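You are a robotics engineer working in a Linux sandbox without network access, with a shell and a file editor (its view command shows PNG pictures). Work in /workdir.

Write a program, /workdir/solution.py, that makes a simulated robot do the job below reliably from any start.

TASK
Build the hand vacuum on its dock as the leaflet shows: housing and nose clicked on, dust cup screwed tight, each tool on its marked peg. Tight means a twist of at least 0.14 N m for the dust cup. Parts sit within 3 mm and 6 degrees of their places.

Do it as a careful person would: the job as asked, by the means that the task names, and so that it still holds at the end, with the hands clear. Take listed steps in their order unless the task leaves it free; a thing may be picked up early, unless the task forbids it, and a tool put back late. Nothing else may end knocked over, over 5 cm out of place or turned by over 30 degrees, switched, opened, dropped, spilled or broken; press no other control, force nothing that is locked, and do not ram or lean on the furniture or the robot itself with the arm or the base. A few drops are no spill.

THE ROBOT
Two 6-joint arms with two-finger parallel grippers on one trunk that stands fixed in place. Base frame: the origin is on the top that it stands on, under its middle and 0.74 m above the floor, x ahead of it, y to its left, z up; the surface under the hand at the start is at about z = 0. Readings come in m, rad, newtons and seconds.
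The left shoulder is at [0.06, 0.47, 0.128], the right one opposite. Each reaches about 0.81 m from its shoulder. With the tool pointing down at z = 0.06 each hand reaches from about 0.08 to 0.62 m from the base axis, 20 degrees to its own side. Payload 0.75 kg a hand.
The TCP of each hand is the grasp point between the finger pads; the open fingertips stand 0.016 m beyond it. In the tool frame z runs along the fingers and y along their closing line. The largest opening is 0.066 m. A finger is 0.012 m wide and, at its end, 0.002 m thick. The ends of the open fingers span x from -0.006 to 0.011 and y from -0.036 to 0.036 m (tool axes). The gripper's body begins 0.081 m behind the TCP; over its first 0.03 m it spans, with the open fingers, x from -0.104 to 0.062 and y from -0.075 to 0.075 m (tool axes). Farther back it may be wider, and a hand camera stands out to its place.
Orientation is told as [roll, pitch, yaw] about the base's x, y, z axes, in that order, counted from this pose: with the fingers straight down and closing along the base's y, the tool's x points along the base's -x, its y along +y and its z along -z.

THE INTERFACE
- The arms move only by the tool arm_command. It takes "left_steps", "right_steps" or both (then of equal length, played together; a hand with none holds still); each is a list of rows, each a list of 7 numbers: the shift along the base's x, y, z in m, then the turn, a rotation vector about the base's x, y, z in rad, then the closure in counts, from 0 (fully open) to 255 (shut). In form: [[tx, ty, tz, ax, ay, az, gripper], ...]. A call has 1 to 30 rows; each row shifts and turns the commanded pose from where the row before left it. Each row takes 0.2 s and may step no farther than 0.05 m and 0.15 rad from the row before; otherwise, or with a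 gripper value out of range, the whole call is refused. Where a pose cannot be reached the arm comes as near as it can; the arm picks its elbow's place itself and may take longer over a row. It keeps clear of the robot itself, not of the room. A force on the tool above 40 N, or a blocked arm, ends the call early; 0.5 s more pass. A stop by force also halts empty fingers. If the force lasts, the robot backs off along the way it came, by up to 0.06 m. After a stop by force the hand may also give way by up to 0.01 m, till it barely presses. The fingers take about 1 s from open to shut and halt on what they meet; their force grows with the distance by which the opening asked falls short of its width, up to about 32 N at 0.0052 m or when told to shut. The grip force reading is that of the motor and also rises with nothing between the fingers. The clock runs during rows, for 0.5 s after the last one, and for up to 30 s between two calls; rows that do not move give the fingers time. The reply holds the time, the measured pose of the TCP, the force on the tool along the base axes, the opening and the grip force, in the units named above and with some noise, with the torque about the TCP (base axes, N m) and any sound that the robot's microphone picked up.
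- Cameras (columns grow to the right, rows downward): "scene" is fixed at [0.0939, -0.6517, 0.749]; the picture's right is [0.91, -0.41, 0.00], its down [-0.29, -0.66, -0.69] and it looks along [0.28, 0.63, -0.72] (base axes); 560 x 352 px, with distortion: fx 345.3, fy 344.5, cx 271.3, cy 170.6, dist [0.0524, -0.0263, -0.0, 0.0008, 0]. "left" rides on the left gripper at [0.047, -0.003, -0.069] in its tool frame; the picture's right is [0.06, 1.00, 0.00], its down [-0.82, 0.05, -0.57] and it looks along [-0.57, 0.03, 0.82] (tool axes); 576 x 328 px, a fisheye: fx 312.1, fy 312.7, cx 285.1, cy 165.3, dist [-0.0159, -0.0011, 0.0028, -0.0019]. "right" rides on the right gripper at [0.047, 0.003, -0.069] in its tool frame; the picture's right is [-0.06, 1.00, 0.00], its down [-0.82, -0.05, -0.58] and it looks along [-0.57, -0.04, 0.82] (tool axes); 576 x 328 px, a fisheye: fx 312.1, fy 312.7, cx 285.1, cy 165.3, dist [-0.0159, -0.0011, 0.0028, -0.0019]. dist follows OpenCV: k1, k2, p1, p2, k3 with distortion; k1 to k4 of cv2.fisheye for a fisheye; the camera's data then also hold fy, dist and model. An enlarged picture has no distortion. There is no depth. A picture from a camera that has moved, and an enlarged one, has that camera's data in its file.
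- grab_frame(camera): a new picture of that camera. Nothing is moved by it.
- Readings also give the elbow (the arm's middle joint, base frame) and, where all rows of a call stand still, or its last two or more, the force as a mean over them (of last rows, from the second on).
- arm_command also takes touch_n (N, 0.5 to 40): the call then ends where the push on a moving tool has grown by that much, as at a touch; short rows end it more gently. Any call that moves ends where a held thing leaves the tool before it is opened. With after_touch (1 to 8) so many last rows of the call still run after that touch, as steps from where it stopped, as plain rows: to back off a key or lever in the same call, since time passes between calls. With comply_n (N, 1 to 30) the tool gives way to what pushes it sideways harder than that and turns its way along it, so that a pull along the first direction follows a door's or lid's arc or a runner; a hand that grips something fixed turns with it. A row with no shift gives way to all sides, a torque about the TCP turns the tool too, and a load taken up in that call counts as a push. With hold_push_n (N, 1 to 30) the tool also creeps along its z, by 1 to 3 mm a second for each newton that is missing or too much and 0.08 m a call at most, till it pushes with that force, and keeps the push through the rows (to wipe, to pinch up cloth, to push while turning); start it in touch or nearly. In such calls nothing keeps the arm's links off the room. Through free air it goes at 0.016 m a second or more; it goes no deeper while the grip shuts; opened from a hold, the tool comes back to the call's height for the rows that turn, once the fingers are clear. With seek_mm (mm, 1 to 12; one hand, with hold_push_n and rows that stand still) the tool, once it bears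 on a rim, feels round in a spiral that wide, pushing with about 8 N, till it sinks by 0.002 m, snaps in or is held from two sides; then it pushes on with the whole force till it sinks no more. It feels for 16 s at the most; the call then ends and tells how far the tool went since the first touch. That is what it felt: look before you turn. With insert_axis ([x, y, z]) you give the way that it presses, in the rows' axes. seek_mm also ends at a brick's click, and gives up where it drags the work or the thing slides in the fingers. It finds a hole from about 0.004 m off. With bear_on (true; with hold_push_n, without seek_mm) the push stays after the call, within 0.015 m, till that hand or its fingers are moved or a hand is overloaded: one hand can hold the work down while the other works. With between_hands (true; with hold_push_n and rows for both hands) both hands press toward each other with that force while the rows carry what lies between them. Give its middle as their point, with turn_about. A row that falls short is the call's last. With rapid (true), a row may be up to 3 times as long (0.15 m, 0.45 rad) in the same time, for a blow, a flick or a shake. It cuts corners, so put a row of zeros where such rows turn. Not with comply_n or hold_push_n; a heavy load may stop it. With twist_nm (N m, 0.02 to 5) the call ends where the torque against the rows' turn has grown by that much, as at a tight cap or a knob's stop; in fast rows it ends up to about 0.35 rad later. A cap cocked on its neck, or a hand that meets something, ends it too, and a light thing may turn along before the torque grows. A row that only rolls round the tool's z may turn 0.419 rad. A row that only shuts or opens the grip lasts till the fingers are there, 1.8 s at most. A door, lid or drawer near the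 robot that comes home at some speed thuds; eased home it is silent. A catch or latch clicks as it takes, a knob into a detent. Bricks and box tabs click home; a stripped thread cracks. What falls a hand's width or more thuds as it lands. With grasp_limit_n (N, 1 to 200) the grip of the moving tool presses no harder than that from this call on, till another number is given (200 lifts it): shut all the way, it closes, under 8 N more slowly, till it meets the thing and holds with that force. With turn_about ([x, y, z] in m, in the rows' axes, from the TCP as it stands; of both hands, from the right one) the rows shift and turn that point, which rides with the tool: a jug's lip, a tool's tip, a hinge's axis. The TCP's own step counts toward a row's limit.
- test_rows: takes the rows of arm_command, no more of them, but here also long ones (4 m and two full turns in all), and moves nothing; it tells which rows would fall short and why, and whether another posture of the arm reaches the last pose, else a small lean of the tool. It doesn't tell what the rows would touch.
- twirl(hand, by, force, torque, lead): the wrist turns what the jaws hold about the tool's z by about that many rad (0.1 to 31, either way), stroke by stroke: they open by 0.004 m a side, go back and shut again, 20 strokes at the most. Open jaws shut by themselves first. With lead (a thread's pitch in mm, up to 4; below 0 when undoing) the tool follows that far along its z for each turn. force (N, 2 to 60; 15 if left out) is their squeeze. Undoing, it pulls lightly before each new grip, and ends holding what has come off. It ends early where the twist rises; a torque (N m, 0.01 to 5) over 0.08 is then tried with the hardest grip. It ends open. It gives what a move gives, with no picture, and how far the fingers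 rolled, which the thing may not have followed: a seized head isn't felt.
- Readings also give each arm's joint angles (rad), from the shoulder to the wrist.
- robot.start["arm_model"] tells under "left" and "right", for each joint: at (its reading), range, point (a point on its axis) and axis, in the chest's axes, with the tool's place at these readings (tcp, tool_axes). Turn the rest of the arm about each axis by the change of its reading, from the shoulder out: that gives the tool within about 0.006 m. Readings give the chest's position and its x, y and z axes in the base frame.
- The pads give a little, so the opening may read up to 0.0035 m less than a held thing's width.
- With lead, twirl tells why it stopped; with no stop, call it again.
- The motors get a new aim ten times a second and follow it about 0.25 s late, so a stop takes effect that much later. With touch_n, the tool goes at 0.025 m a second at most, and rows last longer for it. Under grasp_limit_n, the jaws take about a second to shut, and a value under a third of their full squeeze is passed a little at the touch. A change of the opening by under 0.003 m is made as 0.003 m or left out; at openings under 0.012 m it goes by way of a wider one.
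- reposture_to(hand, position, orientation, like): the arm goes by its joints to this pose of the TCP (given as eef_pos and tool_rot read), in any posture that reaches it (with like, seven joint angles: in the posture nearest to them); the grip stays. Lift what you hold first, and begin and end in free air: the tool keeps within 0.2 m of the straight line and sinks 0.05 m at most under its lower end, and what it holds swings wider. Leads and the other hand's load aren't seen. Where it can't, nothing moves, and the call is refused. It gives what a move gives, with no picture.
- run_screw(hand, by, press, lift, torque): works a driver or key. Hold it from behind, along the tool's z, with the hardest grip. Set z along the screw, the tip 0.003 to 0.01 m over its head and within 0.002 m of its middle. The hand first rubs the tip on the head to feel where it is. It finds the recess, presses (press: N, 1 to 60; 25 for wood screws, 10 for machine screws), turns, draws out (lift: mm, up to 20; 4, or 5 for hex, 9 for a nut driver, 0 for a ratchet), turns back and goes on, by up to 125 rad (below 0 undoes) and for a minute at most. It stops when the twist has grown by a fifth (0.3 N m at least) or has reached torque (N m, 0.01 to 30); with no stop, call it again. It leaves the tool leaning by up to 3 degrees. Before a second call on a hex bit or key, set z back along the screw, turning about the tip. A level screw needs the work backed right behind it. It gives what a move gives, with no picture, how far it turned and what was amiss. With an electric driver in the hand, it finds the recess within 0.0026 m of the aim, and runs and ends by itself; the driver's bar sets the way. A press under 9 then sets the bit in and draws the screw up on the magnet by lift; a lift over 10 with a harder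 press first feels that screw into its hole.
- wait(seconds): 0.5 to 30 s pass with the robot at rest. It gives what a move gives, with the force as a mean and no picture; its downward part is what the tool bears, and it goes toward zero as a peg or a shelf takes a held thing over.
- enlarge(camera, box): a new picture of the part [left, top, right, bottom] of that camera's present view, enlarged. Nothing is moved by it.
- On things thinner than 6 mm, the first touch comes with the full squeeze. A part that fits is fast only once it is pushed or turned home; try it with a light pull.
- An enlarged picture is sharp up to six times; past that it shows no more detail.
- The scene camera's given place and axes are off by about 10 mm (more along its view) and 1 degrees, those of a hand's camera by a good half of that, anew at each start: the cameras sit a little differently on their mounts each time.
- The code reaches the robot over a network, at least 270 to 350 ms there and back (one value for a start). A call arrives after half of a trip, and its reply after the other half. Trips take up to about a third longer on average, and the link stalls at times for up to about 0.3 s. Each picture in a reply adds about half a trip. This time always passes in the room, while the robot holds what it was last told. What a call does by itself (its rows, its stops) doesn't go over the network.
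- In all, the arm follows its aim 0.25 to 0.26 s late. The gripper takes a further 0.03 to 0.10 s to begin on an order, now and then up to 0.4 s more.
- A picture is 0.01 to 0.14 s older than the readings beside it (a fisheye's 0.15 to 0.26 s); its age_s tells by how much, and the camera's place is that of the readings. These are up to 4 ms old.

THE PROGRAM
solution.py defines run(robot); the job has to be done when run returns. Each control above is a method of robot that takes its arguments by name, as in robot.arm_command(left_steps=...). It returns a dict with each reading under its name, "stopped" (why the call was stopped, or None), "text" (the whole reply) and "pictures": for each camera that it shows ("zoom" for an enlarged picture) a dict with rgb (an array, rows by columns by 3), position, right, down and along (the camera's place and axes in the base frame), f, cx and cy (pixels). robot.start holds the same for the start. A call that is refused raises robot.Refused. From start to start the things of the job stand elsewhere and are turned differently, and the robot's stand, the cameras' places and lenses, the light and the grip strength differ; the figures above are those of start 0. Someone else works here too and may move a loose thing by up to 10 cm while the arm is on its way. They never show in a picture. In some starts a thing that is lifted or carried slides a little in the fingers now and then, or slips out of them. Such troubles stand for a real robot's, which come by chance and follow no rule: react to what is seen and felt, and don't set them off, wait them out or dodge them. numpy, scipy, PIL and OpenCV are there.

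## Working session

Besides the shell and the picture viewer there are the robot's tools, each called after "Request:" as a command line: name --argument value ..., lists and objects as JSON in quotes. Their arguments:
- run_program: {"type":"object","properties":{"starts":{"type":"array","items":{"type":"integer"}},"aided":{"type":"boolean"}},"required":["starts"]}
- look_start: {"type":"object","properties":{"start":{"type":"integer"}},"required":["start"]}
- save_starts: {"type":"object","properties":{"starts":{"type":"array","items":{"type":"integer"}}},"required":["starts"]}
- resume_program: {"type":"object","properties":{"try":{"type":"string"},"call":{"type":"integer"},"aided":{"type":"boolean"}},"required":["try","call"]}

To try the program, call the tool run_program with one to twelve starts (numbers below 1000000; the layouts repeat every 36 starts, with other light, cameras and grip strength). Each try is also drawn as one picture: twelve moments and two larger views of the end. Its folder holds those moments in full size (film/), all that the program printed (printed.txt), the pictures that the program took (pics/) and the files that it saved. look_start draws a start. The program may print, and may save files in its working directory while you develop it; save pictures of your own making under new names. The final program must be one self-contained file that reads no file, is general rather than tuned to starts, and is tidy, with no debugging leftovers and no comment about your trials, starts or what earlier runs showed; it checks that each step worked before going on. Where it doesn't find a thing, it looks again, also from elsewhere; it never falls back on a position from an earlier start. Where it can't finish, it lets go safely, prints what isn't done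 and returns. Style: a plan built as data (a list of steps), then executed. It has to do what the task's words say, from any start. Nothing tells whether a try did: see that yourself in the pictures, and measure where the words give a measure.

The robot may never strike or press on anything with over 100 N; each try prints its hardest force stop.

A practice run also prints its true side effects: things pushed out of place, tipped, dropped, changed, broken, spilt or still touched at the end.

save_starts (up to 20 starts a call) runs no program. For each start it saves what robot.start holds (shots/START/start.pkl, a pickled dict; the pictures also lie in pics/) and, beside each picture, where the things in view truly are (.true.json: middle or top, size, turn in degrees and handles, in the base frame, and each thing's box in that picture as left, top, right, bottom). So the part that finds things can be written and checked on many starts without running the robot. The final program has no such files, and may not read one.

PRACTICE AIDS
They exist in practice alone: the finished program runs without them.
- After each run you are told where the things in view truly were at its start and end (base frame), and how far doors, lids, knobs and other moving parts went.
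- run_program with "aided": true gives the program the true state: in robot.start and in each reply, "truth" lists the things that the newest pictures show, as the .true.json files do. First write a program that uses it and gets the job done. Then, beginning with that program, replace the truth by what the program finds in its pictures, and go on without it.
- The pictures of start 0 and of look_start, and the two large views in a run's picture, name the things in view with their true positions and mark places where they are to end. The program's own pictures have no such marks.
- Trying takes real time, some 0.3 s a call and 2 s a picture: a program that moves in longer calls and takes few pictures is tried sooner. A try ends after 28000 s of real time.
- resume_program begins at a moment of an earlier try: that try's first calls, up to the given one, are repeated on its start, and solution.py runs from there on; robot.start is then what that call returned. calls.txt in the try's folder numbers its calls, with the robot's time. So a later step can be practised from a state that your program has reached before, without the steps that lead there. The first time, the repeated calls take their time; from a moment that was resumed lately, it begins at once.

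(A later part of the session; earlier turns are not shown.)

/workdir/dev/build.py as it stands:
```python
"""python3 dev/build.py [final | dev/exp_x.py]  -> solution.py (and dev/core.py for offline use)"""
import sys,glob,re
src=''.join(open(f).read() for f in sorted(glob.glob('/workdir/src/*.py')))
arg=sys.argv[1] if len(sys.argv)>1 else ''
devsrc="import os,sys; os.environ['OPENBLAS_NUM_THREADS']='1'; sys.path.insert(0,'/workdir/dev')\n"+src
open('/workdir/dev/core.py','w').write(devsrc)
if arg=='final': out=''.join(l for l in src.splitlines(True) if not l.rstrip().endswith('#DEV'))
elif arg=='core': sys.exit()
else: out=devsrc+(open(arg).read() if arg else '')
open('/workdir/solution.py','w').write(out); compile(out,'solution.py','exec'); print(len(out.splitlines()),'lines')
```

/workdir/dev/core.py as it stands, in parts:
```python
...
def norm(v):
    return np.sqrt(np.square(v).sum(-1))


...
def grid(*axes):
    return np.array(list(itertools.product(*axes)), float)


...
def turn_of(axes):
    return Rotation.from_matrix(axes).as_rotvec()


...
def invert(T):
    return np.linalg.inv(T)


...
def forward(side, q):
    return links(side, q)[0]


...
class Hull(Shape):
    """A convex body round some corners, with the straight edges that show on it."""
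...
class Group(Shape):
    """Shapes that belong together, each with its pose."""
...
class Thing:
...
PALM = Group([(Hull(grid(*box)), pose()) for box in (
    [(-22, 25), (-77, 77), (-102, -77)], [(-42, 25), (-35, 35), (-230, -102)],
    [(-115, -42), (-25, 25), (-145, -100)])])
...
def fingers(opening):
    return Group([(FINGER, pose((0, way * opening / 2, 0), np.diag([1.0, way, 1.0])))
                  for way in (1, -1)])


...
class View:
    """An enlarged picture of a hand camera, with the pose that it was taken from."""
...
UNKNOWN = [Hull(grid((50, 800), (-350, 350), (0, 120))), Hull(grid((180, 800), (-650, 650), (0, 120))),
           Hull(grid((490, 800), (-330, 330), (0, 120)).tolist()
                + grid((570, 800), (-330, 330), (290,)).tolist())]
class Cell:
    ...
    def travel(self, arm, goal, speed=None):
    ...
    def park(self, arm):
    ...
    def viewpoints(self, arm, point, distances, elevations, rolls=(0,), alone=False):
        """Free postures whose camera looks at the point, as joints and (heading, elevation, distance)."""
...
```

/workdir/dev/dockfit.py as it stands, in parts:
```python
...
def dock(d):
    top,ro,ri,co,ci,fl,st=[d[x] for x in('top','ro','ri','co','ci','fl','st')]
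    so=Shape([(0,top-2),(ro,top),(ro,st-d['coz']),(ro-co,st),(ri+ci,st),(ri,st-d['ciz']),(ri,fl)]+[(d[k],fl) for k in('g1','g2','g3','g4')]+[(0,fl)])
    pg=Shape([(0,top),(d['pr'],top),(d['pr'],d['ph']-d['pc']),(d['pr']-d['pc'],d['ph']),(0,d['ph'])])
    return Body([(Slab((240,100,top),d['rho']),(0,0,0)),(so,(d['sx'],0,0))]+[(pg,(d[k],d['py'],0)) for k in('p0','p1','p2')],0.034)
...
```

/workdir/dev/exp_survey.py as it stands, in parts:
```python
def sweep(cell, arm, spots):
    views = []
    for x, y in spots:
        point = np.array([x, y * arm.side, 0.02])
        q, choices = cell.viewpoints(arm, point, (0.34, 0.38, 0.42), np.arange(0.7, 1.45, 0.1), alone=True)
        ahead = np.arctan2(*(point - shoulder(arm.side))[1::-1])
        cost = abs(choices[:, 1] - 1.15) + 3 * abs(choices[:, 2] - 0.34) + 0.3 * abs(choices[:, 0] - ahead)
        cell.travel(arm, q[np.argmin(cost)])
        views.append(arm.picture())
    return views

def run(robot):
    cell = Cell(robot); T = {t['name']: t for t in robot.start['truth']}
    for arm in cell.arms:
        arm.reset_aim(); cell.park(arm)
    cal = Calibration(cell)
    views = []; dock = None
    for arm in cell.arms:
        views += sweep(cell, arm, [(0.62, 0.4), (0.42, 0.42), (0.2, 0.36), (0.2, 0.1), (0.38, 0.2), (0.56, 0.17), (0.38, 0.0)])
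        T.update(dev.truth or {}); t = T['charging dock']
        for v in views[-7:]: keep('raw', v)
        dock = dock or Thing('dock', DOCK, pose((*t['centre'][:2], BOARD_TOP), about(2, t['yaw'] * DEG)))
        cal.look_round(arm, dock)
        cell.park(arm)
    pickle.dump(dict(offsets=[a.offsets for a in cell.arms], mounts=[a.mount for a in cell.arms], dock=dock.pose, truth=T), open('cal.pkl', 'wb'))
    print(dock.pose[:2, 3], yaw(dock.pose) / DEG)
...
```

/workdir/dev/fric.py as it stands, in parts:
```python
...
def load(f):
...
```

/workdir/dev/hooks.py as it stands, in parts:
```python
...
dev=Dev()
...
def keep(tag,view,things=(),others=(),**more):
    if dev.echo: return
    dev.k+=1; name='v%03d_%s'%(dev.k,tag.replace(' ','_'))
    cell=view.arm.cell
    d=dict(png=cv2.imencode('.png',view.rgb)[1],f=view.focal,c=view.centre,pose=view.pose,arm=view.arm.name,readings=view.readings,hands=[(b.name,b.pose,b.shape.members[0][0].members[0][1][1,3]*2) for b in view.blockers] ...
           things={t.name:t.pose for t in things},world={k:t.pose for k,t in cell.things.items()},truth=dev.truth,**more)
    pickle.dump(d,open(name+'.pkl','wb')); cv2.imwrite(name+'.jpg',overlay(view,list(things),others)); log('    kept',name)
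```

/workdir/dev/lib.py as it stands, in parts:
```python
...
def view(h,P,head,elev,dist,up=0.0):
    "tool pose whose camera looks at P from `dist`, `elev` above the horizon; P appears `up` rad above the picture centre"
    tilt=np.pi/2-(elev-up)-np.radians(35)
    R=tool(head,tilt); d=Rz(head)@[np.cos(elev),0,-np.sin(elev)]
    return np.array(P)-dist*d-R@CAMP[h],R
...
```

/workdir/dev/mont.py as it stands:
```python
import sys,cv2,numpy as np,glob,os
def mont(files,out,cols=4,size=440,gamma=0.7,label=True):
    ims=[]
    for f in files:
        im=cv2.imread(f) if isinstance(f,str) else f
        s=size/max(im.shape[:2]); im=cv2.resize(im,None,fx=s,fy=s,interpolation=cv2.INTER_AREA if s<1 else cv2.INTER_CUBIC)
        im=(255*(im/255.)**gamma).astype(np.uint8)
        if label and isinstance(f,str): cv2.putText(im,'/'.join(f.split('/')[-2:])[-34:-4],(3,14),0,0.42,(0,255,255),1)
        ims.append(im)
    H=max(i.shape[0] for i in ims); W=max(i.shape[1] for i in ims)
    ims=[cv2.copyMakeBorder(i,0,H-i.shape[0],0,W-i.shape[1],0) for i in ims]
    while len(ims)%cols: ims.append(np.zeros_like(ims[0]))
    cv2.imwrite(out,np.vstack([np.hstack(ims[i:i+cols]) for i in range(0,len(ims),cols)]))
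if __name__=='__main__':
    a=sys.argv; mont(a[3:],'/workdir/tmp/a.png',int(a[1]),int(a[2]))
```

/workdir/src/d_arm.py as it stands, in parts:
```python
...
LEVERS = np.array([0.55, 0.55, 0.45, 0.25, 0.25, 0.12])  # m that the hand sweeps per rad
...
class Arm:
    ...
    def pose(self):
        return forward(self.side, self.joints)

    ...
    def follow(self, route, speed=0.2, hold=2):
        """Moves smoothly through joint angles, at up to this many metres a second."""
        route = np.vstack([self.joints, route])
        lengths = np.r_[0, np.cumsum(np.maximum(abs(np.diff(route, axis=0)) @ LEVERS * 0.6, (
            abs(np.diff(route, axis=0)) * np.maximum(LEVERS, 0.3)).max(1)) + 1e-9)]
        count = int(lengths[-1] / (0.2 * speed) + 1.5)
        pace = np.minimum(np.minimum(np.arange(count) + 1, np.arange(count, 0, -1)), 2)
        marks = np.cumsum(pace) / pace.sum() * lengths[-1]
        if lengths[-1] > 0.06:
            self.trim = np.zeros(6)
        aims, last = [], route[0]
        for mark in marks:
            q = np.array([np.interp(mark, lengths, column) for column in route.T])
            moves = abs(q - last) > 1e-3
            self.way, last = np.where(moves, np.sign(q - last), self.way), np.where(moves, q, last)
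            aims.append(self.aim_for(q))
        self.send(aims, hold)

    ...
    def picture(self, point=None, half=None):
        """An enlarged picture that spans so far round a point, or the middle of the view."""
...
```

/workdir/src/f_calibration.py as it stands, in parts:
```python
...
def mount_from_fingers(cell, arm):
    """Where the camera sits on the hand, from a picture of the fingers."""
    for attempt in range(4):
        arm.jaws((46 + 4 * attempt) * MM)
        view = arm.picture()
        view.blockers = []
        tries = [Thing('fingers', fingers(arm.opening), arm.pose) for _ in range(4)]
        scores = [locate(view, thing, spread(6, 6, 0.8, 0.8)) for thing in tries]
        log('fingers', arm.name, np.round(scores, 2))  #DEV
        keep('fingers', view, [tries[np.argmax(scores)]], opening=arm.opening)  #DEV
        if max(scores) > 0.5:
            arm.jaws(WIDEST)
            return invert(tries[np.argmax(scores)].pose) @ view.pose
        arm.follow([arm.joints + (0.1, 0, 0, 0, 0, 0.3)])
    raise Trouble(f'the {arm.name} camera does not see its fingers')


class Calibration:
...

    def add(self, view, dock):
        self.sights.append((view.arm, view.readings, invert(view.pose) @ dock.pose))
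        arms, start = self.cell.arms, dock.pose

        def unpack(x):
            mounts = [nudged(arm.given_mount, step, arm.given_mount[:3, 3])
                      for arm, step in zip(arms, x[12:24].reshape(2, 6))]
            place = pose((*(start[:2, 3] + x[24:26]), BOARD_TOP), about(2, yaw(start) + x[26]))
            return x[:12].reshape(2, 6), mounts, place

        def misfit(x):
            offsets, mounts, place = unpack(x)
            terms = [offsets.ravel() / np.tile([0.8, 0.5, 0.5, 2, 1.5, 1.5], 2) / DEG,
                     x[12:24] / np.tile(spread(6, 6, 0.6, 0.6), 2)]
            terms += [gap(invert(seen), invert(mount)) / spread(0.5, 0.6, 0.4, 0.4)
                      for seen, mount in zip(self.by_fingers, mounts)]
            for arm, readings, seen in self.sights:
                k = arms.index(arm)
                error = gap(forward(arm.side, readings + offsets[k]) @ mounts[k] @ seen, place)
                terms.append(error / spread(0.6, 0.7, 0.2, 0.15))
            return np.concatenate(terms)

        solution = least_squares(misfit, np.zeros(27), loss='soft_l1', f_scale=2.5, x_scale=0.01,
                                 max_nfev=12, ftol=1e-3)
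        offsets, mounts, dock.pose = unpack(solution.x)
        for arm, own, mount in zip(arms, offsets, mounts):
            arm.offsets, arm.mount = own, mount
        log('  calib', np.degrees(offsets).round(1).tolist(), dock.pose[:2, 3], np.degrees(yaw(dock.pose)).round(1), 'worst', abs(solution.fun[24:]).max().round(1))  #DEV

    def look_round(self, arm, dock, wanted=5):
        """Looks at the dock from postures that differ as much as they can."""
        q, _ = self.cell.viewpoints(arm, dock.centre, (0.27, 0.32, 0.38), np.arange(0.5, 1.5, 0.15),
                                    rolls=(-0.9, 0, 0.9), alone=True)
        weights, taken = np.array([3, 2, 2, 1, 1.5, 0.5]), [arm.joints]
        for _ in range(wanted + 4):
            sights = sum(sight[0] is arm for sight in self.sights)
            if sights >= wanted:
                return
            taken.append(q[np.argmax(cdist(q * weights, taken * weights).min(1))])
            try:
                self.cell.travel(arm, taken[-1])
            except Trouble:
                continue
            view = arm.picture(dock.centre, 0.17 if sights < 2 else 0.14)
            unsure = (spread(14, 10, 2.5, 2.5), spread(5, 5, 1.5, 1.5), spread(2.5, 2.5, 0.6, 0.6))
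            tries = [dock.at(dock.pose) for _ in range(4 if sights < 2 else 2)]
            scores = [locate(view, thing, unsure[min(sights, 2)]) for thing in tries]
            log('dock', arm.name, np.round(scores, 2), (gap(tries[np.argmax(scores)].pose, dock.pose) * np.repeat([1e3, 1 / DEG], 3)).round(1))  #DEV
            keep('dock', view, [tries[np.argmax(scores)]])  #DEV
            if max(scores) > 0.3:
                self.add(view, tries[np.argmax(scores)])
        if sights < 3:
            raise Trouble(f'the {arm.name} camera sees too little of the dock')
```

View /workdir/tmp/a.png

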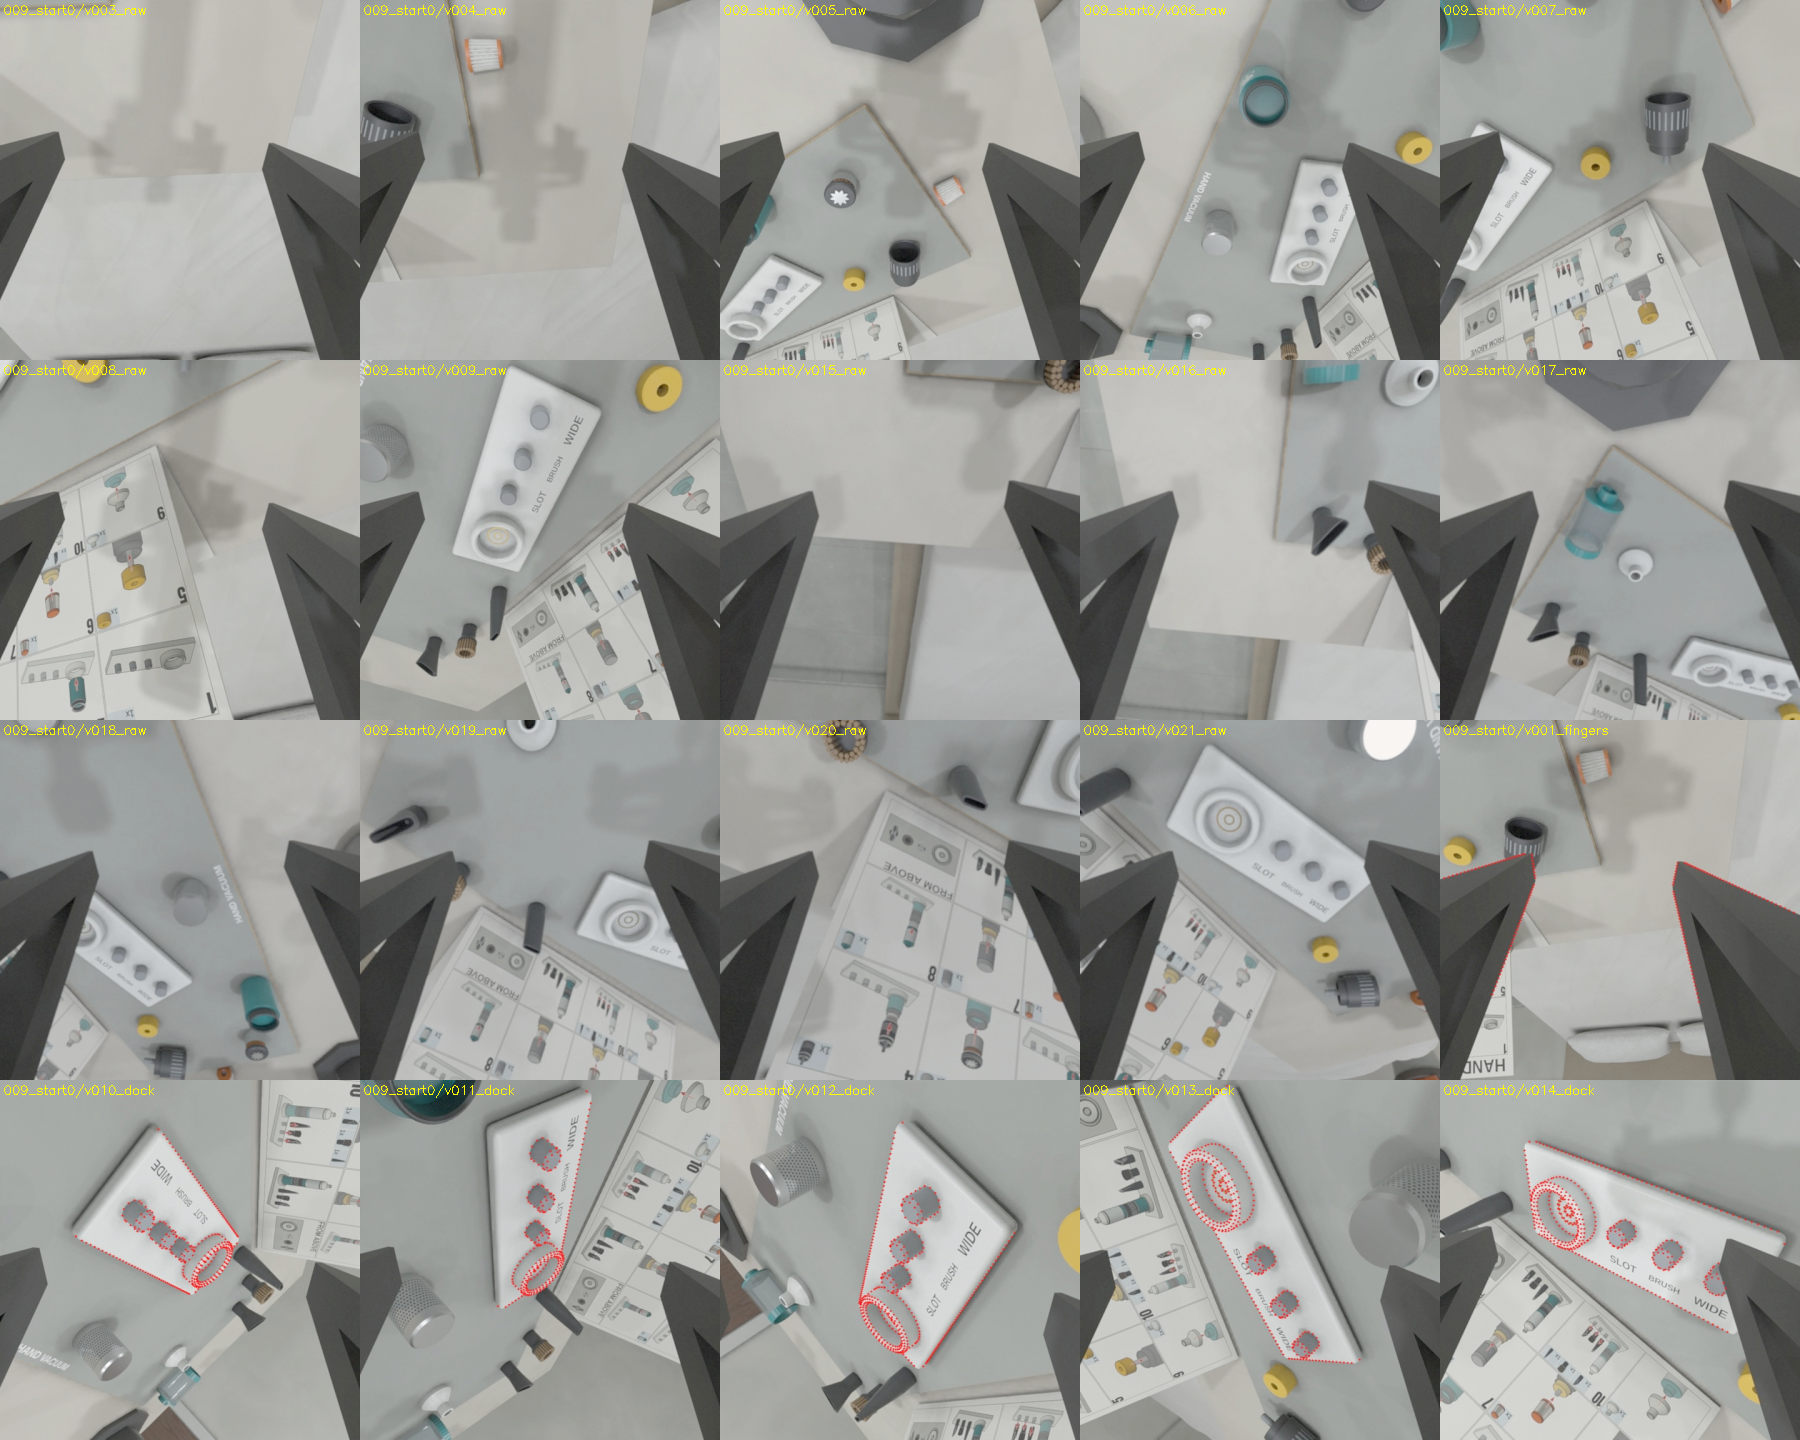

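```bash
cd /workdir; python3 - <<'E'
import re
s=open('src/f_calibration.py').read()
s=s.replace("""    def add(self, view, dock):
        self.sights.append((view.arm, view.readings, invert(view.pose) @ dock.pose))
        arms, start = self.cell.arms, dock.pose
""","""    def add(self, view, dock, start):
        \"\"\"Takes in that the view shows the dock at the pose `start`, and solves anew.\"\"\"
        self.sights.append((view.arm, view.readings, invert(view.pose) @ start))
        arms = self.cell.arms
""").replace("self.add(view, tries[np.argmax(scores)])","self.add(view, dock, tries[np.argmax(scores)].pose)")
s=s.replace("tries = [Thing('fingers', fingers(arm.opening), arm.pose) for _ in range(4)]","tries = [Thing('fingers', fingers(arm.opening), arm.pose) for _ in range(3)]").replace("range(4 if sights < 2 else 2)","range(3 if sights < 2 else 1)")
s=s.replace("""            taken.append(q[np.argmax(cdist(q * weights, taken * weights).min(1))])
""","""            novelty = cdist(q * weights, taken * weights).min(1)
            taken.append(q[np.argmax(novelty - 0.45 * norm((q - arm.joints) * weights))])
""").replace("rolls=(-0.9, 0, 0.9)","rolls=(-0.6, 0, 0.6)")
open('src/f_calibration.py','w').write(s)
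s=open('src/d_arm.py').read()
a=s.index("        route = np.vstack([self.joints, route])"); b=s.index("        aims, last = [], route[0]")
s=s[:a]+"""        route = np.vstack([self.joints, route])
        route = np.vstack([route[:1]] + [np.linspace(a, b, int(abs(b - a).max() / 0.05) + 2)[1:]
                                         for a, b in zip(route, route[1:])])
        tool = forward(self.side, route)
        turns = turn_of(tool[1:, :3, :3] @ tool[:-1, :3, :3].transpose(0, 2, 1))
        lengths = np.r_[0, np.cumsum(1e-9 + np.max([
            norm(np.diff(tool[:, :3, 3], axis=0)), 0.32 * norm(turns),
            0.25 * abs(np.diff(route, axis=0)).max(1)], 0))]
        count = int(lengths[-1] / (0.2 * speed) + 2)
        pace = np.minimum(np.minimum(np.arange(count) + 1, np.arange(count, 0, -1)), 2)
        marks = np.cumsum(pace) / pace.sum() * lengths[-1]
        if lengths[-1] > 0.06:
            self.trim = np.zeros(6)
"""+s[b:]
open('src/d_arm.py','w').write(s)
s=open('dev/exp_survey.py').read()
s=s.replace("[(0.62, 0.4), (0.42, 0.42), (0.2, 0.36), (0.2, 0.1), (0.38, 0.2), (0.56, 0.17), (0.38, 0.0)]","[(0.47, 0.33), (0.33, 0.45), (0.2, 0.33), (0.36, 0.2), (0.18, 0.1), (0.34, 0.0)]").replace("views[-7:]","views[-6:]")
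s=s.replace("(0.34, 0.38, 0.42)","(0.34, 0.38, 0.42, 0.46)").replace("choices[:, 2] - 0.34","choices[:, 2] - 0.42").replace("choices[:, 1] - 1.15","choices[:, 1] - 1.25")
s=s.replace("    pickle.dump(","""    cell.things = {'lf': Thing('lf', UNKNOWN[2], pose()), 'low': Thing('low', Hull(grid((50, 800), (-650, 650), (0, 90))), pose())}
    for arm in cell.arms:
        for name, t in sorted(T.items(), key=lambda kv: -abs(kv[1]['centre'][1])):
            P = np.array(t['centre'])
            if name.split()[0] in ('hand', 'charging') or P[1] * arm.side <= 0: continue
            q, ch = cell.viewpoints(arm, P, (0.2, 0.24, 0.28), np.arange(0.7, 1.45, 0.15), alone=True)
            if not len(q): continue
            cell.travel(arm, q[np.argmin(abs(ch[:, 1] - 1) + 10 * ch[:, 2] + norm((q - arm.joints) * LEVERS))])
            keep('close ' + name, arm.picture(P, 0.075))
        cell.park(arm)
    pickle.dump(""")
open('dev/exp_survey.py','w').write(s)
E
python3 dev/build.py dev/exp_survey.py
```

```text
986 lines
```

Request:
run_program --starts '[3,6,7,10,14,17,21,25,26,28,29,35]' --aided true

```text
start 3: the program ran to its end; ended at 153 s after 80 calls; force stops 0; side effects: none; picture: runs/010_start3/film.png
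truly, at the start (base frame, m): charging dock middle [0.413, -0.026, 0.029], turned 73.0 degrees; battery handle middle [0.181, 0.2, 0.047], turned 134.0 degrees; fan motor middle [0.23, 0.314, 0.032], turned 140.0 degrees; foam filter middle [0.442, 0.179, 0.023], turned 177.0 degrees; pleated filter middle [0.485, 0.296, 0.03], turned 90.0 degrees; mesh shroud middle [0.128, -0.131, 0.021], turned -90.0 degrees; slot nozzle middle [0.352, -0.217, 0.055], turned -59.0 degrees; dusting brush middle [0.596, -0.362, 0.017], turned -107.0 degrees; wide nozzle middle [0.287, -0.24, 0.041], turned -155.0 degrees; motor housing middle [0.312, 0.191, 0.037], turned -65.0 degrees; dust cup middle [0.198, -0.285, 0.037], turned 127.0 degrees; nose cone middle [0.337, -0.322, 0.03], turned -112.0 degrees; hand vacuum board middle [0.335, -0.03, 0.006], turned -90.0 degrees; hand vacuum leaflet middle [0.605, -0.03, 0.133], turned -90.0 degrees
truly, at the end (base frame, m): charging dock middle [0.413, -0.026, 0.029], turned 73.0 degrees; battery handle middle [0.181, 0.2, 0.047], turned 134.0 degrees; fan motor middle [0.23, 0.314, 0.032], turned 140.0 degrees; foam filter middle [0.442, 0.179, 0.023], turned 177.0 degrees; pleated filter middle [0.485, 0.296, 0.03], turned 90.0 degrees; mesh shroud middle [0.128, -0.131, 0.021], turned -90.0 degrees; slot nozzle middle [0.352, -0.217, 0.055], turned -59.0 degrees; dusting brush middle [0.596, -0.362, 0.017], turned -107.0 degrees; wide nozzle middle [0.287, -0.24, 0.041], turned -155.0 degrees; motor housing middle [0.312, 0.191, 0.037], turned -65.0 degrees; dust cup middle [0.198, -0.285, 0.037], turned 127.0 degrees; nose cone middle [0.337, -0.322, 0.03], turned -112.0 degrees
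[ 0.4081 -0.0244] 72.77717511364288

start 6: the program ran to its end; ended at 157 s after 80 calls; force stops 0; side effects: none; picture: runs/010_start6/film.png
truly, at the start (base frame, m): charging dock middle [0.315, 0.02, 0.029], turned -90.0 degrees; battery handle middle [0.149, 0.273, 0.04], turned -36.0 degrees; fan motor middle [0.223, 0.166, 0.032], turned 70.0 degrees; foam filter middle [0.444, 0.025, 0.023], turned 136.0 degrees; pleated filter middle [0.307, 0.278, 0.03], turned -92.0 degrees; mesh shroud middle [0.218, -0.087, 0.038], turned -34.0 degrees; slot nozzle middle [0.453, -0.155, 0.055], turned -82.0 degrees; dusting brush middle [0.47, -0.341, 0.038], turned -128.0 degrees; wide nozzle middle [0.388, -0.298, 0.041], turned 28.0 degrees; motor housing middle [0.41, 0.388, 0.037], turned 162.0 degrees; dust cup middle [0.152, -0.187, 0.032], turned 96.0 degrees; nose cone middle [0.29, -0.274, 0.03], turned 68.0 degrees; hand vacuum board middle [0.335, 0.02, 0.006], turned -90.0 degrees; hand vacuum leaflet middle [0.614, 0.059, 0.133], turned -90.0 degrees
truly, at the end (base frame, m): charging dock middle [0.315, 0.02, 0.029], turned -90.0 degrees; battery handle middle [0.149, 0.273, 0.04], turned -36.0 degrees; fan motor middle [0.223, 0.166, 0.032], turned 70.0 degrees; foam filter middle [0.444, 0.025, 0.023], turned 136.0 degrees; pleated filter middle [0.307, 0.278, 0.03], turned -92.0 degrees; mesh shroud middle [0.218, -0.087, 0.038], turned -34.0 degrees; slot nozzle middle [0.453, -0.155, 0.055], turned -82.0 degrees; dusting brush middle [0.47, -0.341, 0.038], turned -128.0 degrees; wide nozzle middle [0.388, -0.298, 0.041], turned 28.0 degrees; motor housing middle [0.41, 0.388, 0.037], turned 162.0 degrees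; dust cup middle [0.152, -0.187, 0.032], turned 96.0 degrees; nose cone middle [0.29, -0.274, 0.03], turned 68.0 degrees
[0.3186 0.0195] -89.74436820461639

start 7: the program ran to its end; ended at 162 s after 80 calls; force stops 0; side effects: none; picture: runs/010_start7/film.png
truly, at the start (base frame, m): charging dock middle [0.327, -0.042, 0.029], turned 77.0 degrees; battery handle middle [0.178, 0.077, 0.047], turned 103.0 degrees; fan motor middle [0.14, 0.179, 0.02], turned 51.0 degrees; foam filter middle [0.414, 0.123, 0.023], turned 64.0 degrees; pleated filter middle [0.428, 0.343, 0.03], turned -144.0 degrees; mesh shroud middle [0.198, -0.185, 0.038], turned 50.0 degrees; slot nozzle middle [0.337, -0.199, 0.055], turned 173.0 degrees; dusting brush middle [0.402, -0.456, 0.017], turned -178.0 degrees; wide nozzle middle [0.529, -0.304, 0.012], turned 169.0 degrees; motor housing middle [0.332, 0.227, 0.037], turned 169.0 degrees; dust cup middle [0.232, -0.36, 0.037], turned 119.0 degrees; nose cone middle [0.321, -0.323, 0.03], turned 170.0 degrees; hand vacuum board middle [0.335, -0.03, 0.006], turned -90.0 degrees; hand vacuum leaflet middle [0.605, -0.03, 0.133], turned -90.0 degrees
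truly, at the end (base frame, m): charging dock middle [0.327, -0.042, 0.029], turned 77.0 degrees; battery handle middle [0.178, 0.077, 0.047], turned 103.0 degrees; fan motor middle [0.14, 0.179, 0.02], turned 51.0 degrees; foam filter middle [0.414, 0.123, 0.023], turned 64.0 degrees; pleated filter middle [0.428, 0.343, 0.03], turned -144.0 degrees; mesh shroud middle [0.198, -0.185, 0.038], turned 50.0 degrees; slot nozzle middle [0.337, -0.199, 0.055], turned 173.0 degrees; dusting brush middle [0.402, -0.456, 0.017], turned -178.0 degrees; wide nozzle middle [0.529, -0.304, 0.012], turned 169.0 degrees; motor housing middle [0.332, 0.227, 0.037], turned 169.0 degrees; dust cup middle [0.232, -0.36, 0.037], turned 119.0 degrees; nose cone middle [0.321, -0.323, 0.03], turned 170.0 degrees
[ 0.3259 -0.0416] 77.00742260180562

start 10: the program ran to its end; ended at 150 s after 80 calls; force stops 0; side effects: none; picture: runs/010_start10/film.png
truly, at the start (base frame, m): charging dock middle [0.404, 0.031, 0.029], turned -91.0 degrees; battery handle middle [0.208, 0.117, 0.047], turned 126.0 degrees; fan motor middle [0.266, 0.315, 0.032], turned 146.0 degrees; foam filter middle [0.445, -0.153, 0.023], turned 151.0 degrees; pleated filter middle [0.447, 0.265, 0.03], turned -178.0 degrees; mesh shroud middle [0.235, -0.191, 0.038], turned 102.0 degrees; slot nozzle middle [0.327, -0.189, 0.055], turned 30.0 degrees; dusting brush middle [0.486, -0.345, 0.038], turned -38.0 degrees; wide nozzle middle [0.322, -0.306, 0.041], turned 102.0 degrees; motor housing middle [0.39, 0.378, 0.031], turned 0.0 degrees; dust cup middle [0.221, -0.334, 0.037], turned -42.0 degrees; nose cone middle [0.35, -0.389, 0.03], turned -155.0 degrees; hand vacuum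 board middle [0.335, -0.03, 0.006], turned -90.0 degrees; hand vacuum leaflet middle [0.605, -0.03, 0.133], turned -90.0 degrees
truly, at the end (base frame, m): charging dock middle [0.404, 0.031, 0.029], turned -91.0 degrees; battery handle middle [0.208, 0.117, 0.047], turned 126.0 degrees; fan motor middle [0.266, 0.315, 0.032], turned 146.0 degrees; foam filter middle [0.445, -0.153, 0.023], turned 151.0 degrees; pleated filter middle [0.447, 0.265, 0.03], turned -178.0 degrees; mesh shroud middle [0.235, -0.191, 0.038], turned 102.0 degrees; slot nozzle middle [0.327, -0.189, 0.055], turned 30.0 degrees; dusting brush middle [0.486, -0.345, 0.038], turned -38.0 degrees; wide nozzle middle [0.322, -0.306, 0.041], turned 102.0 degrees; motor housing middle [0.39, 0.378, 0.031], turned 0.0 degrees; dust cup middle [0.221, -0.334, 0.037], turned -42.0 degrees; nose cone middle [0.35, -0.389, 0.03], turned -155.0 degrees
[0.4025 0.0279] -90.95876138741846

start 14: the program ran to its end; ended at 154 s after 80 calls; force stops 0; side effects: none; picture: runs/010_start14/film.png
truly, at the start (base frame, m): charging dock middle [0.343, -0.05, 0.029], turned 88.0 degrees; battery handle middle [0.133, 0.188, 0.025], turned 87.0 degrees; fan motor middle [0.258, 0.35, 0.032], turned 127.0 degrees; foam filter middle [0.404, 0.177, 0.023], turned 151.0 degrees; pleated filter middle [0.374, 0.259, 0.03], turned 11.0 degrees; mesh shroud middle [0.222, -0.057, 0.038], turned -77.0 degrees; slot nozzle middle [0.447, 0.046, 0.055], turned 133.0 degrees; dusting brush middle [0.432, -0.25, 0.038], turned 138.0 degrees; wide nozzle middle [0.311, -0.351, 0.041], turned 76.0 degrees; motor housing middle [0.471, 0.315, 0.037], turned 19.0 degrees; dust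 cup middle [0.187, -0.225, 0.037], turned -115.0 degrees; nose cone middle [0.426, -0.429, 0.027], turned -133.0 degrees; hand vacuum board middle [0.335, -0.03, 0.006], turned -90.0 degrees; hand vacuum leaflet middle [0.605, -0.03, 0.133], turned -90.0 degrees
truly, at the end (base frame, m): charging dock middle [0.343, -0.05, 0.029], turned 88.0 degrees; battery handle middle [0.133, 0.188, 0.025], turned 87.0 degrees; fan motor middle [0.258, 0.35, 0.032], turned 127.0 degrees; foam filter middle [0.404, 0.177, 0.023], turned 151.0 degrees; pleated filter middle [0.374, 0.259, 0.03], turned 11.0 degrees; mesh shroud middle [0.222, -0.057, 0.038], turned -77.0 degrees; slot nozzle middle [0.447, 0.046, 0.055], turned 133.0 degrees; dusting brush middle [0.432, -0.25, 0.038], turned 138.0 degrees; wide nozzle middle [0.311, -0.351, 0.041], turned 76.0 degrees; motor housing middle [0.471, 0.315, 0.037], turned 19.0 degrees; dust cup middle [0.187, -0.225, 0.037], turned -115.0 degrees; nose cone middle [0.426, -0.429, 0.027], turned -133.0 degrees
[ 0.334  -0.0466] 88.07472604292523

start 17: the program ran to its end; ended at 160 s after 80 calls; force stops 0; side effects: none; picture: runs/010_start17/film.png
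truly, at the start (base frame, m): charging dock middle [0.311, 0.091, 0.029], turned -90.0 degrees; battery handle middle [0.222, 0.359, 0.047], turned 87.0 degrees; fan motor middle [0.245, 0.461, 0.032], turned -33.0 degrees; foam filter middle [0.443, 0.287, 0.023], turned 84.0 degrees; pleated filter middle [0.458, 0.438, 0.03], turned 45.0 degrees; mesh shroud middle [0.207, 0.074, 0.038], turned -149.0 degrees; slot nozzle middle [0.47, -0.01, 0.055], turned -24.0 degrees; dusting brush middle [0.337, -0.236, 0.038], turned -107.0 degrees; wide nozzle middle [0.485, -0.189, 0.041], turned 5.0 degrees; motor housing middle [0.327, 0.363, 0.037], turned -159.0 degrees; dust cup middle [0.248, -0.256, 0.037], turned 31.0 degrees; nose cone middle [0.46, -0.314, 0.026], turned -95.0 degrees; hand vacuum board middle [0.331, 0.091, 0.006], turned -90.0 degrees
truly, at the end (base frame, m): charging dock middle [0.311, 0.091, 0.029], turned -90.0 degrees; battery handle middle [0.222, 0.359, 0.047], turned 87.0 degrees; fan motor middle [0.245, 0.461, 0.032], turned -33.0 degrees; foam filter middle [0.443, 0.287, 0.023], turned 84.0 degrees; pleated filter middle [0.458, 0.438, 0.03], turned 45.0 degrees; mesh shroud middle [0.207, 0.074, 0.038], turned -149.0 degrees; slot nozzle middle [0.47, -0.01, 0.055], turned -24.0 degrees; dusting brush middle [0.337, -0.236, 0.038], turned -107.0 degrees; wide nozzle middle [0.485, -0.189, 0.041], turned 5.0 degrees; motor housing middle [0.327, 0.363, 0.037], turned -159.0 degrees; dust cup middle [0.248, -0.256, 0.037], turned 31.0 degrees; nose cone middle [0.46, -0.314, 0.026], turned -95.0 degrees; hand vacuum board middle [0.331, 0.091, 0.006], turned -90.0 degrees
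[0.3094 0.0936] -89.75883653503625

start 21: the program ran to its end; ended at 162 s after 80 calls; force stops 0; side effects: none; picture: runs/010_start21/film.png
truly, at the start (base frame, m): charging dock middle [0.308, -0.02, 0.029], turned -90.0 degrees; battery handle middle [0.207, 0.14, 0.047], turned -83.0 degrees; fan motor middle [0.132, 0.26, 0.02], turned 92.0 degrees; foam filter middle [0.431, 0.051, 0.023], turned 165.0 degrees; pleated filter middle [0.456, 0.304, 0.03], turned 55.0 degrees; mesh shroud middle [0.216, -0.106, 0.038], turned -126.0 degrees; slot nozzle middle [0.308, -0.226, 0.055], turned 24.0 degrees; dusting brush middle [0.395, -0.409, 0.038], turned 48.0 degrees; wide nozzle middle [0.479, -0.372, 0.041], turned -52.0 degrees; motor housing middle [0.287, 0.282, 0.037], turned -130.0 degrees; dust cup middle [0.201, -0.354, 0.037], turned -74.0 degrees; nose cone middle [0.443, -0.275, 0.03], turned -85.0 degrees; hand vacuum board middle [0.328, -0.02, 0.006], turned -90.0 degrees; hand vacuum leaflet middle [0.605, -0.03, 0.133], turned -90.0 degrees
truly, at the end (base frame, m): charging dock middle [0.308, -0.02, 0.029], turned -90.0 degrees; battery handle middle [0.207, 0.14, 0.047], turned -83.0 degrees; fan motor middle [0.132, 0.26, 0.02], turned 92.0 degrees; foam filter middle [0.431, 0.051, 0.023], turned 165.0 degrees; pleated filter middle [0.456, 0.304, 0.03], turned 55.0 degrees; mesh shroud middle [0.216, -0.106, 0.038], turned -126.0 degrees; slot nozzle middle [0.308, -0.226, 0.055], turned 24.0 degrees; dusting brush middle [0.395, -0.409, 0.038], turned 48.0 degrees; wide nozzle middle [0.479, -0.372, 0.041], turned -52.0 degrees; motor housing middle [0.287, 0.282, 0.037], turned -130.0 degrees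; dust cup middle [0.201, -0.354, 0.037], turned -74.0 degrees; nose cone middle [0.443, -0.275, 0.03], turned -85.0 degrees
[ 0.3099 -0.0177] -89.95904159811074

start 25: the program ran to its end; ended at 159 s after 80 calls; force stops 0; side effects: none; picture: runs/010_start25/film.png
truly, at the start (base frame, m): charging dock middle [0.316, 0.01, 0.029], turned 7.0 degrees; battery handle middle [0.204, 0.155, 0.047], turned -17.0 degrees; fan motor middle [0.251, 0.258, 0.032], turned -136.0 degrees; foam filter middle [0.439, 0.167, 0.023], turned -65.0 degrees; pleated filter middle [0.431, 0.286, 0.03], turned 5.0 degrees; mesh shroud middle [0.136, -0.163, 0.021], turned 83.0 degrees; slot nozzle middle [0.442, -0.165, 0.055], turned 162.0 degrees; dusting brush middle [0.433, -0.516, 0.026], turned 6.0 degrees; wide nozzle middle [0.343, -0.299, 0.041], turned 139.0 degrees; motor housing middle [0.358, 0.306, 0.037], turned 90.0 degrees; dust cup middle [0.164, -0.27, 0.034], turned -151.0 degrees; nose cone middle [0.298, -0.405, 0.03], turned -36.0 degrees; hand vacuum board middle [0.335, -0.03, 0.006], turned -90.0 degrees; hand vacuum leaflet middle [0.608, -0.058, 0.133], turned -91.0 degrees
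truly, at the end (base frame, m): charging dock middle [0.316, 0.01, 0.029], turned 7.0 degrees; battery handle middle [0.204, 0.155, 0.047], turned -17.0 degrees; fan motor middle [0.251, 0.258, 0.032], turned -136.0 degrees; foam filter middle [0.439, 0.167, 0.023], turned -65.0 degrees; pleated filter middle [0.431, 0.286, 0.03], turned 5.0 degrees; mesh shroud middle [0.136, -0.163, 0.021], turned 83.0 degrees; slot nozzle middle [0.442, -0.165, 0.055], turned 162.0 degrees; dusting brush middle [0.433, -0.516, 0.026], turned 6.0 degrees; wide nozzle middle [0.343, -0.299, 0.041], turned 139.0 degrees; motor housing middle [0.358, 0.306, 0.037], turned 90.0 degrees; dust cup middle [0.164, -0.27, 0.034], turned -151.0 degrees; nose cone middle [0.298, -0.405, 0.03], turned -36.0 degrees
[0.3133 0.0087] 7.757060659112922

start 26: the program ran to its end; ended at 162 s after 80 calls; force stops 0; side effects: none; picture: runs/010_start26/film.png
truly, at the start (base frame, m): charging dock middle [0.315, -0.03, 0.029], turned -90.0 degrees; battery handle middle [0.218, 0.31, 0.047], turned -140.0 degrees; fan motor middle [0.152, 0.21, 0.024], turned 102.0 degrees; foam filter middle [0.405, -0.111, 0.023], turned -37.0 degrees; pleated filter middle [0.376, 0.4, 0.015], turned 2.0 degrees; mesh shroud middle [0.233, -0.196, 0.038], turned -8.0 degrees; slot nozzle middle [0.444, -0.194, 0.055], turned -170.0 degrees; dusting brush middle [0.405, -0.297, 0.038], turned 158.0 degrees; wide nozzle middle [0.422, -0.411, 0.041], turned 174.0 degrees; motor housing middle [0.468, 0.217, 0.037], turned 50.0 degrees; dust cup middle [0.177, -0.314, 0.037], turned 147.0 degrees; nose cone middle [0.325, -0.254, 0.03], turned -90.0 degrees; hand vacuum board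 middle [0.335, -0.03, 0.006], turned -90.0 degrees; hand vacuum leaflet middle [0.605, -0.03, 0.133], turned -90.0 degrees
truly, at the end (base frame, m): charging dock middle [0.315, -0.03, 0.029], turned -90.0 degrees; battery handle middle [0.218, 0.31, 0.047], turned -140.0 degrees; fan motor middle [0.152, 0.21, 0.024], turned 102.0 degrees; foam filter middle [0.405, -0.111, 0.023], turned -37.0 degrees; pleated filter middle [0.376, 0.4, 0.015], turned 2.0 degrees; mesh shroud middle [0.233, -0.196, 0.038], turned -8.0 degrees; slot nozzle middle [0.444, -0.194, 0.055], turned -170.0 degrees; dusting brush middle [0.405, -0.297, 0.038], turned 158.0 degrees; wide nozzle middle [0.422, -0.411, 0.041], turned 174.0 degrees; motor housing middle [0.468, 0.217, 0.037], turned 50.0 degrees; dust cup middle [0.177, -0.314, 0.037], turned 147.0 degrees; nose cone middle [0.325, -0.254, 0.03], turned -90.0 degrees
[ 0.3164 -0.0342] -90.56332567451257

start 28: the program ran to its end; ended at 153 s after 80 calls; force stops 0; side effects: none; picture: runs/010_start28/film.png
truly, at the start (base frame, m): charging dock middle [0.304, -0.03, 0.029], turned -89.0 degrees; battery handle middle [0.184, 0.149, 0.047], turned 153.0 degrees; fan motor middle [0.189, 0.266, 0.032], turned -70.0 degrees; foam filter middle [0.453, 0.09, 0.023], turned 121.0 degrees; pleated filter middle [0.314, 0.313, 0.03], turned -138.0 degrees; mesh shroud middle [0.112, -0.199, 0.021], turned 88.0 degrees; slot nozzle middle [0.419, -0.096, 0.055], turned 90.0 degrees; dusting brush middle [0.342, -0.3, 0.038], turned -170.0 degrees; wide nozzle middle [0.481, -0.448, 0.012], turned -90.0 degrees; motor housing middle [0.344, 0.208, 0.037], turned -88.0 degrees; dust cup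 middle [0.19, -0.374, 0.037], turned -32.0 degrees; nose cone middle [0.327, -0.403, 0.03], turned 166.0 degrees; hand vacuum board middle [0.324, -0.03, 0.006], turned -89.0 degrees; hand vacuum leaflet middle [0.608, -0.023, 0.133], turned -91.0 degrees
truly, at the end (base frame, m): charging dock middle [0.304, -0.03, 0.029], turned -89.0 degrees; battery handle middle [0.184, 0.149, 0.047], turned 153.0 degrees; fan motor middle [0.189, 0.266, 0.032], turned -70.0 degrees; foam filter middle [0.453, 0.09, 0.023], turned 121.0 degrees; pleated filter middle [0.314, 0.313, 0.03], turned -138.0 degrees; mesh shroud middle [0.112, -0.199, 0.021], turned 88.0 degrees; slot nozzle middle [0.419, -0.096, 0.055], turned 90.0 degrees; dusting brush middle [0.342, -0.3, 0.038], turned -170.0 degrees; wide nozzle middle [0.481, -0.448, 0.012], turned -90.0 degrees; motor housing middle [0.344, 0.208, 0.037], turned -88.0 degrees; dust cup middle [0.19, -0.374, 0.037], turned -32.0 degrees; nose cone middle [0.327, -0.403, 0.03], turned 166.0 degrees
[ 0.3061 -0.0271] -88.76446557551684

start 29: the program ran to its end; ended at 161 s after 80 calls; force stops 0; side effects: none; picture: runs/010_start29/film.png
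truly, at the start (base frame, m): charging dock middle [0.352, -0.038, 0.029], turned -72.0 degrees; battery handle middle [0.262, 0.343, 0.047], turned 165.0 degrees; fan motor middle [0.185, 0.276, 0.032], turned 17.0 degrees; foam filter middle [0.43, 0.151, 0.023], turned -150.0 degrees; pleated filter middle [0.539, 0.273, 0.015], turned 91.0 degrees; mesh shroud middle [0.215, -0.192, 0.038], turned -20.0 degrees; slot nozzle middle [0.376, -0.206, 0.055], turned 0.0 degrees; dusting brush middle [0.469, -0.408, 0.038], turned -32.0 degrees; wide nozzle middle [0.385, -0.338, 0.041], turned -16.0 degrees; motor housing middle [0.376, 0.333, 0.037], turned -75.0 degrees; dust cup middle [0.24, -0.359, 0.037], turned -13.0 degrees; nose cone middle [0.302, -0.435, 0.026], turned 0.0 degrees; hand vacuum board middle [0.335, -0.03, 0.006], turned -90.0 degrees; hand vacuum leaflet middle [0.605, -0.03, 0.133], turned -90.0 degrees
truly, at the end (base frame, m): charging dock middle [0.352, -0.038, 0.029], turned -72.0 degrees; battery handle middle [0.262, 0.343, 0.047], turned 165.0 degrees; fan motor middle [0.185, 0.276, 0.032], turned 17.0 degrees; foam filter middle [0.43, 0.151, 0.023], turned -150.0 degrees; pleated filter middle [0.539, 0.273, 0.015], turned 91.0 degrees; mesh shroud middle [0.215, -0.192, 0.038], turned -20.0 degrees; slot nozzle middle [0.376, -0.206, 0.055], turned 0.0 degrees; dusting brush middle [0.469, -0.408, 0.038], turned -32.0 degrees; wide nozzle middle [0.385, -0.338, 0.041], turned -16.0 degrees; motor housing middle [0.376, 0.333, 0.037], turned -75.0 degrees; dust cup middle [0.24, -0.359, 0.037], turned -13.0 degrees; nose cone middle [0.302, -0.435, 0.026], turned 0.0 degrees
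truly, parts that move: teal card box right front ear turns from 90 (shut) to 0 (open) degrees: -0 at the start, -0 to -0 on the way, -0 at the end; teal card box right side turns from 90 (shut) to 0 (open) degrees: 0 at the start, 0 to 0 on the way, 0 at the end
[ 0.3603 -0.0425] -72.53455251585811

start 35: the program ran to its end; ended at 160 s after 80 calls; force stops 0; side effects: none; picture: runs/010_start35/film.png
truly, at the start (base frame, m): charging dock middle [0.315, -0.03, 0.029], turned -90.0 degrees; battery handle middle [0.209, -0.079, 0.047], turned -170.0 degrees; fan motor middle [0.135, 0.087, 0.02], turned 90.0 degrees; foam filter middle [0.414, 0.056, 0.023], turned -81.0 degrees; pleated filter middle [0.466, 0.278, 0.03], turned -4.0 degrees; mesh shroud middle [0.259, -0.465, 0.021], turned 1.0 degrees; slot nozzle middle [0.472, -0.085, 0.055], turned -114.0 degrees; dusting brush middle [0.527, -0.395, 0.017], turned -98.0 degrees; wide nozzle middle [0.29, -0.313, 0.041], turned 33.0 degrees; motor housing middle [0.344, 0.204, 0.037], turned -169.0 degrees; dust cup middle [0.223, -0.331, 0.037], turned -165.0 degrees; nose cone middle [0.407, -0.418, 0.03], turned 67.0 degrees; hand vacuum board middle [0.335, -0.03, 0.006], turned -90.0 degrees; hand vacuum leaflet middle [0.605, -0.03, 0.133], turned -90.0 degrees
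truly, at the end (base frame, m): charging dock middle [0.315, -0.03, 0.029], turned -90.0 degrees; battery handle middle [0.209, -0.079, 0.047], turned -170.0 degrees; fan motor middle [0.135, 0.087, 0.02], turned 90.0 degrees; foam filter middle [0.414, 0.056, 0.023], turned -81.0 degrees; pleated filter middle [0.466, 0.278, 0.03], turned -4.0 degrees; mesh shroud middle [0.259, -0.465, 0.021], turned 1.0 degrees; slot nozzle middle [0.472, -0.085, 0.055], turned -114.0 degrees; dusting brush middle [0.527, -0.395, 0.017], turned -98.0 degrees; wide nozzle middle [0.29, -0.313, 0.041], turned 33.0 degrees; motor housing middle [0.344, 0.204, 0.037], turned -169.0 degrees; dust cup middle [0.223, -0.331, 0.037], turned -165.0 degrees; nose cone middle [0.407, -0.418, 0.03], turned 67.0 degrees
[ 0.3119 -0.0279] -90.361865699356
```

```bash
cd /workdir
cat > dev/data.py <<'E'
from core import *
import pickle,glob
from mont import mont
dev.echo=True
def load_view(f,cal=None):
    d=pickle.load(open(f,'rb')); v=View.__new__(View); v.rgb=cv2.imdecode(d['png'],1); v.focal=d['f']; v.centre=d['c']; v.size=np.array(v.rgb.shape[1::-1]); v.fields={}; v.pose=d['pose']; v.d=d; v.name=f
    v.blockers=[Thing(n,Group([(fingers(w),pose()),(PALM,pose())]),T) for n,T,w in d['hands']]
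    if cal:
        k=d['arm']=='right'; T=forward(1-2*k,d['readings']+cal['offsets'][k]); v.pose=T@cal['mounts'][k]; v.blockers[k].pose=T
    return v
def load_run(r,kind='raw',calibrated=True):
    cal=pickle.load(open(r+'/cal.pkl','rb')); return [load_view(f,cal if calibrated else None) for f in sorted(glob.glob(r+f'/v*_{kind}*.pkl'))],cal
RUNS=sorted(glob.glob('/workdir/runs/010_*'),key=lambda s:int(s.split('start')[1]))
E
python3 dev/mont.py 6 300 runs/010_start{29,17}/v*raw.jpg
```

```text
(no output)
```

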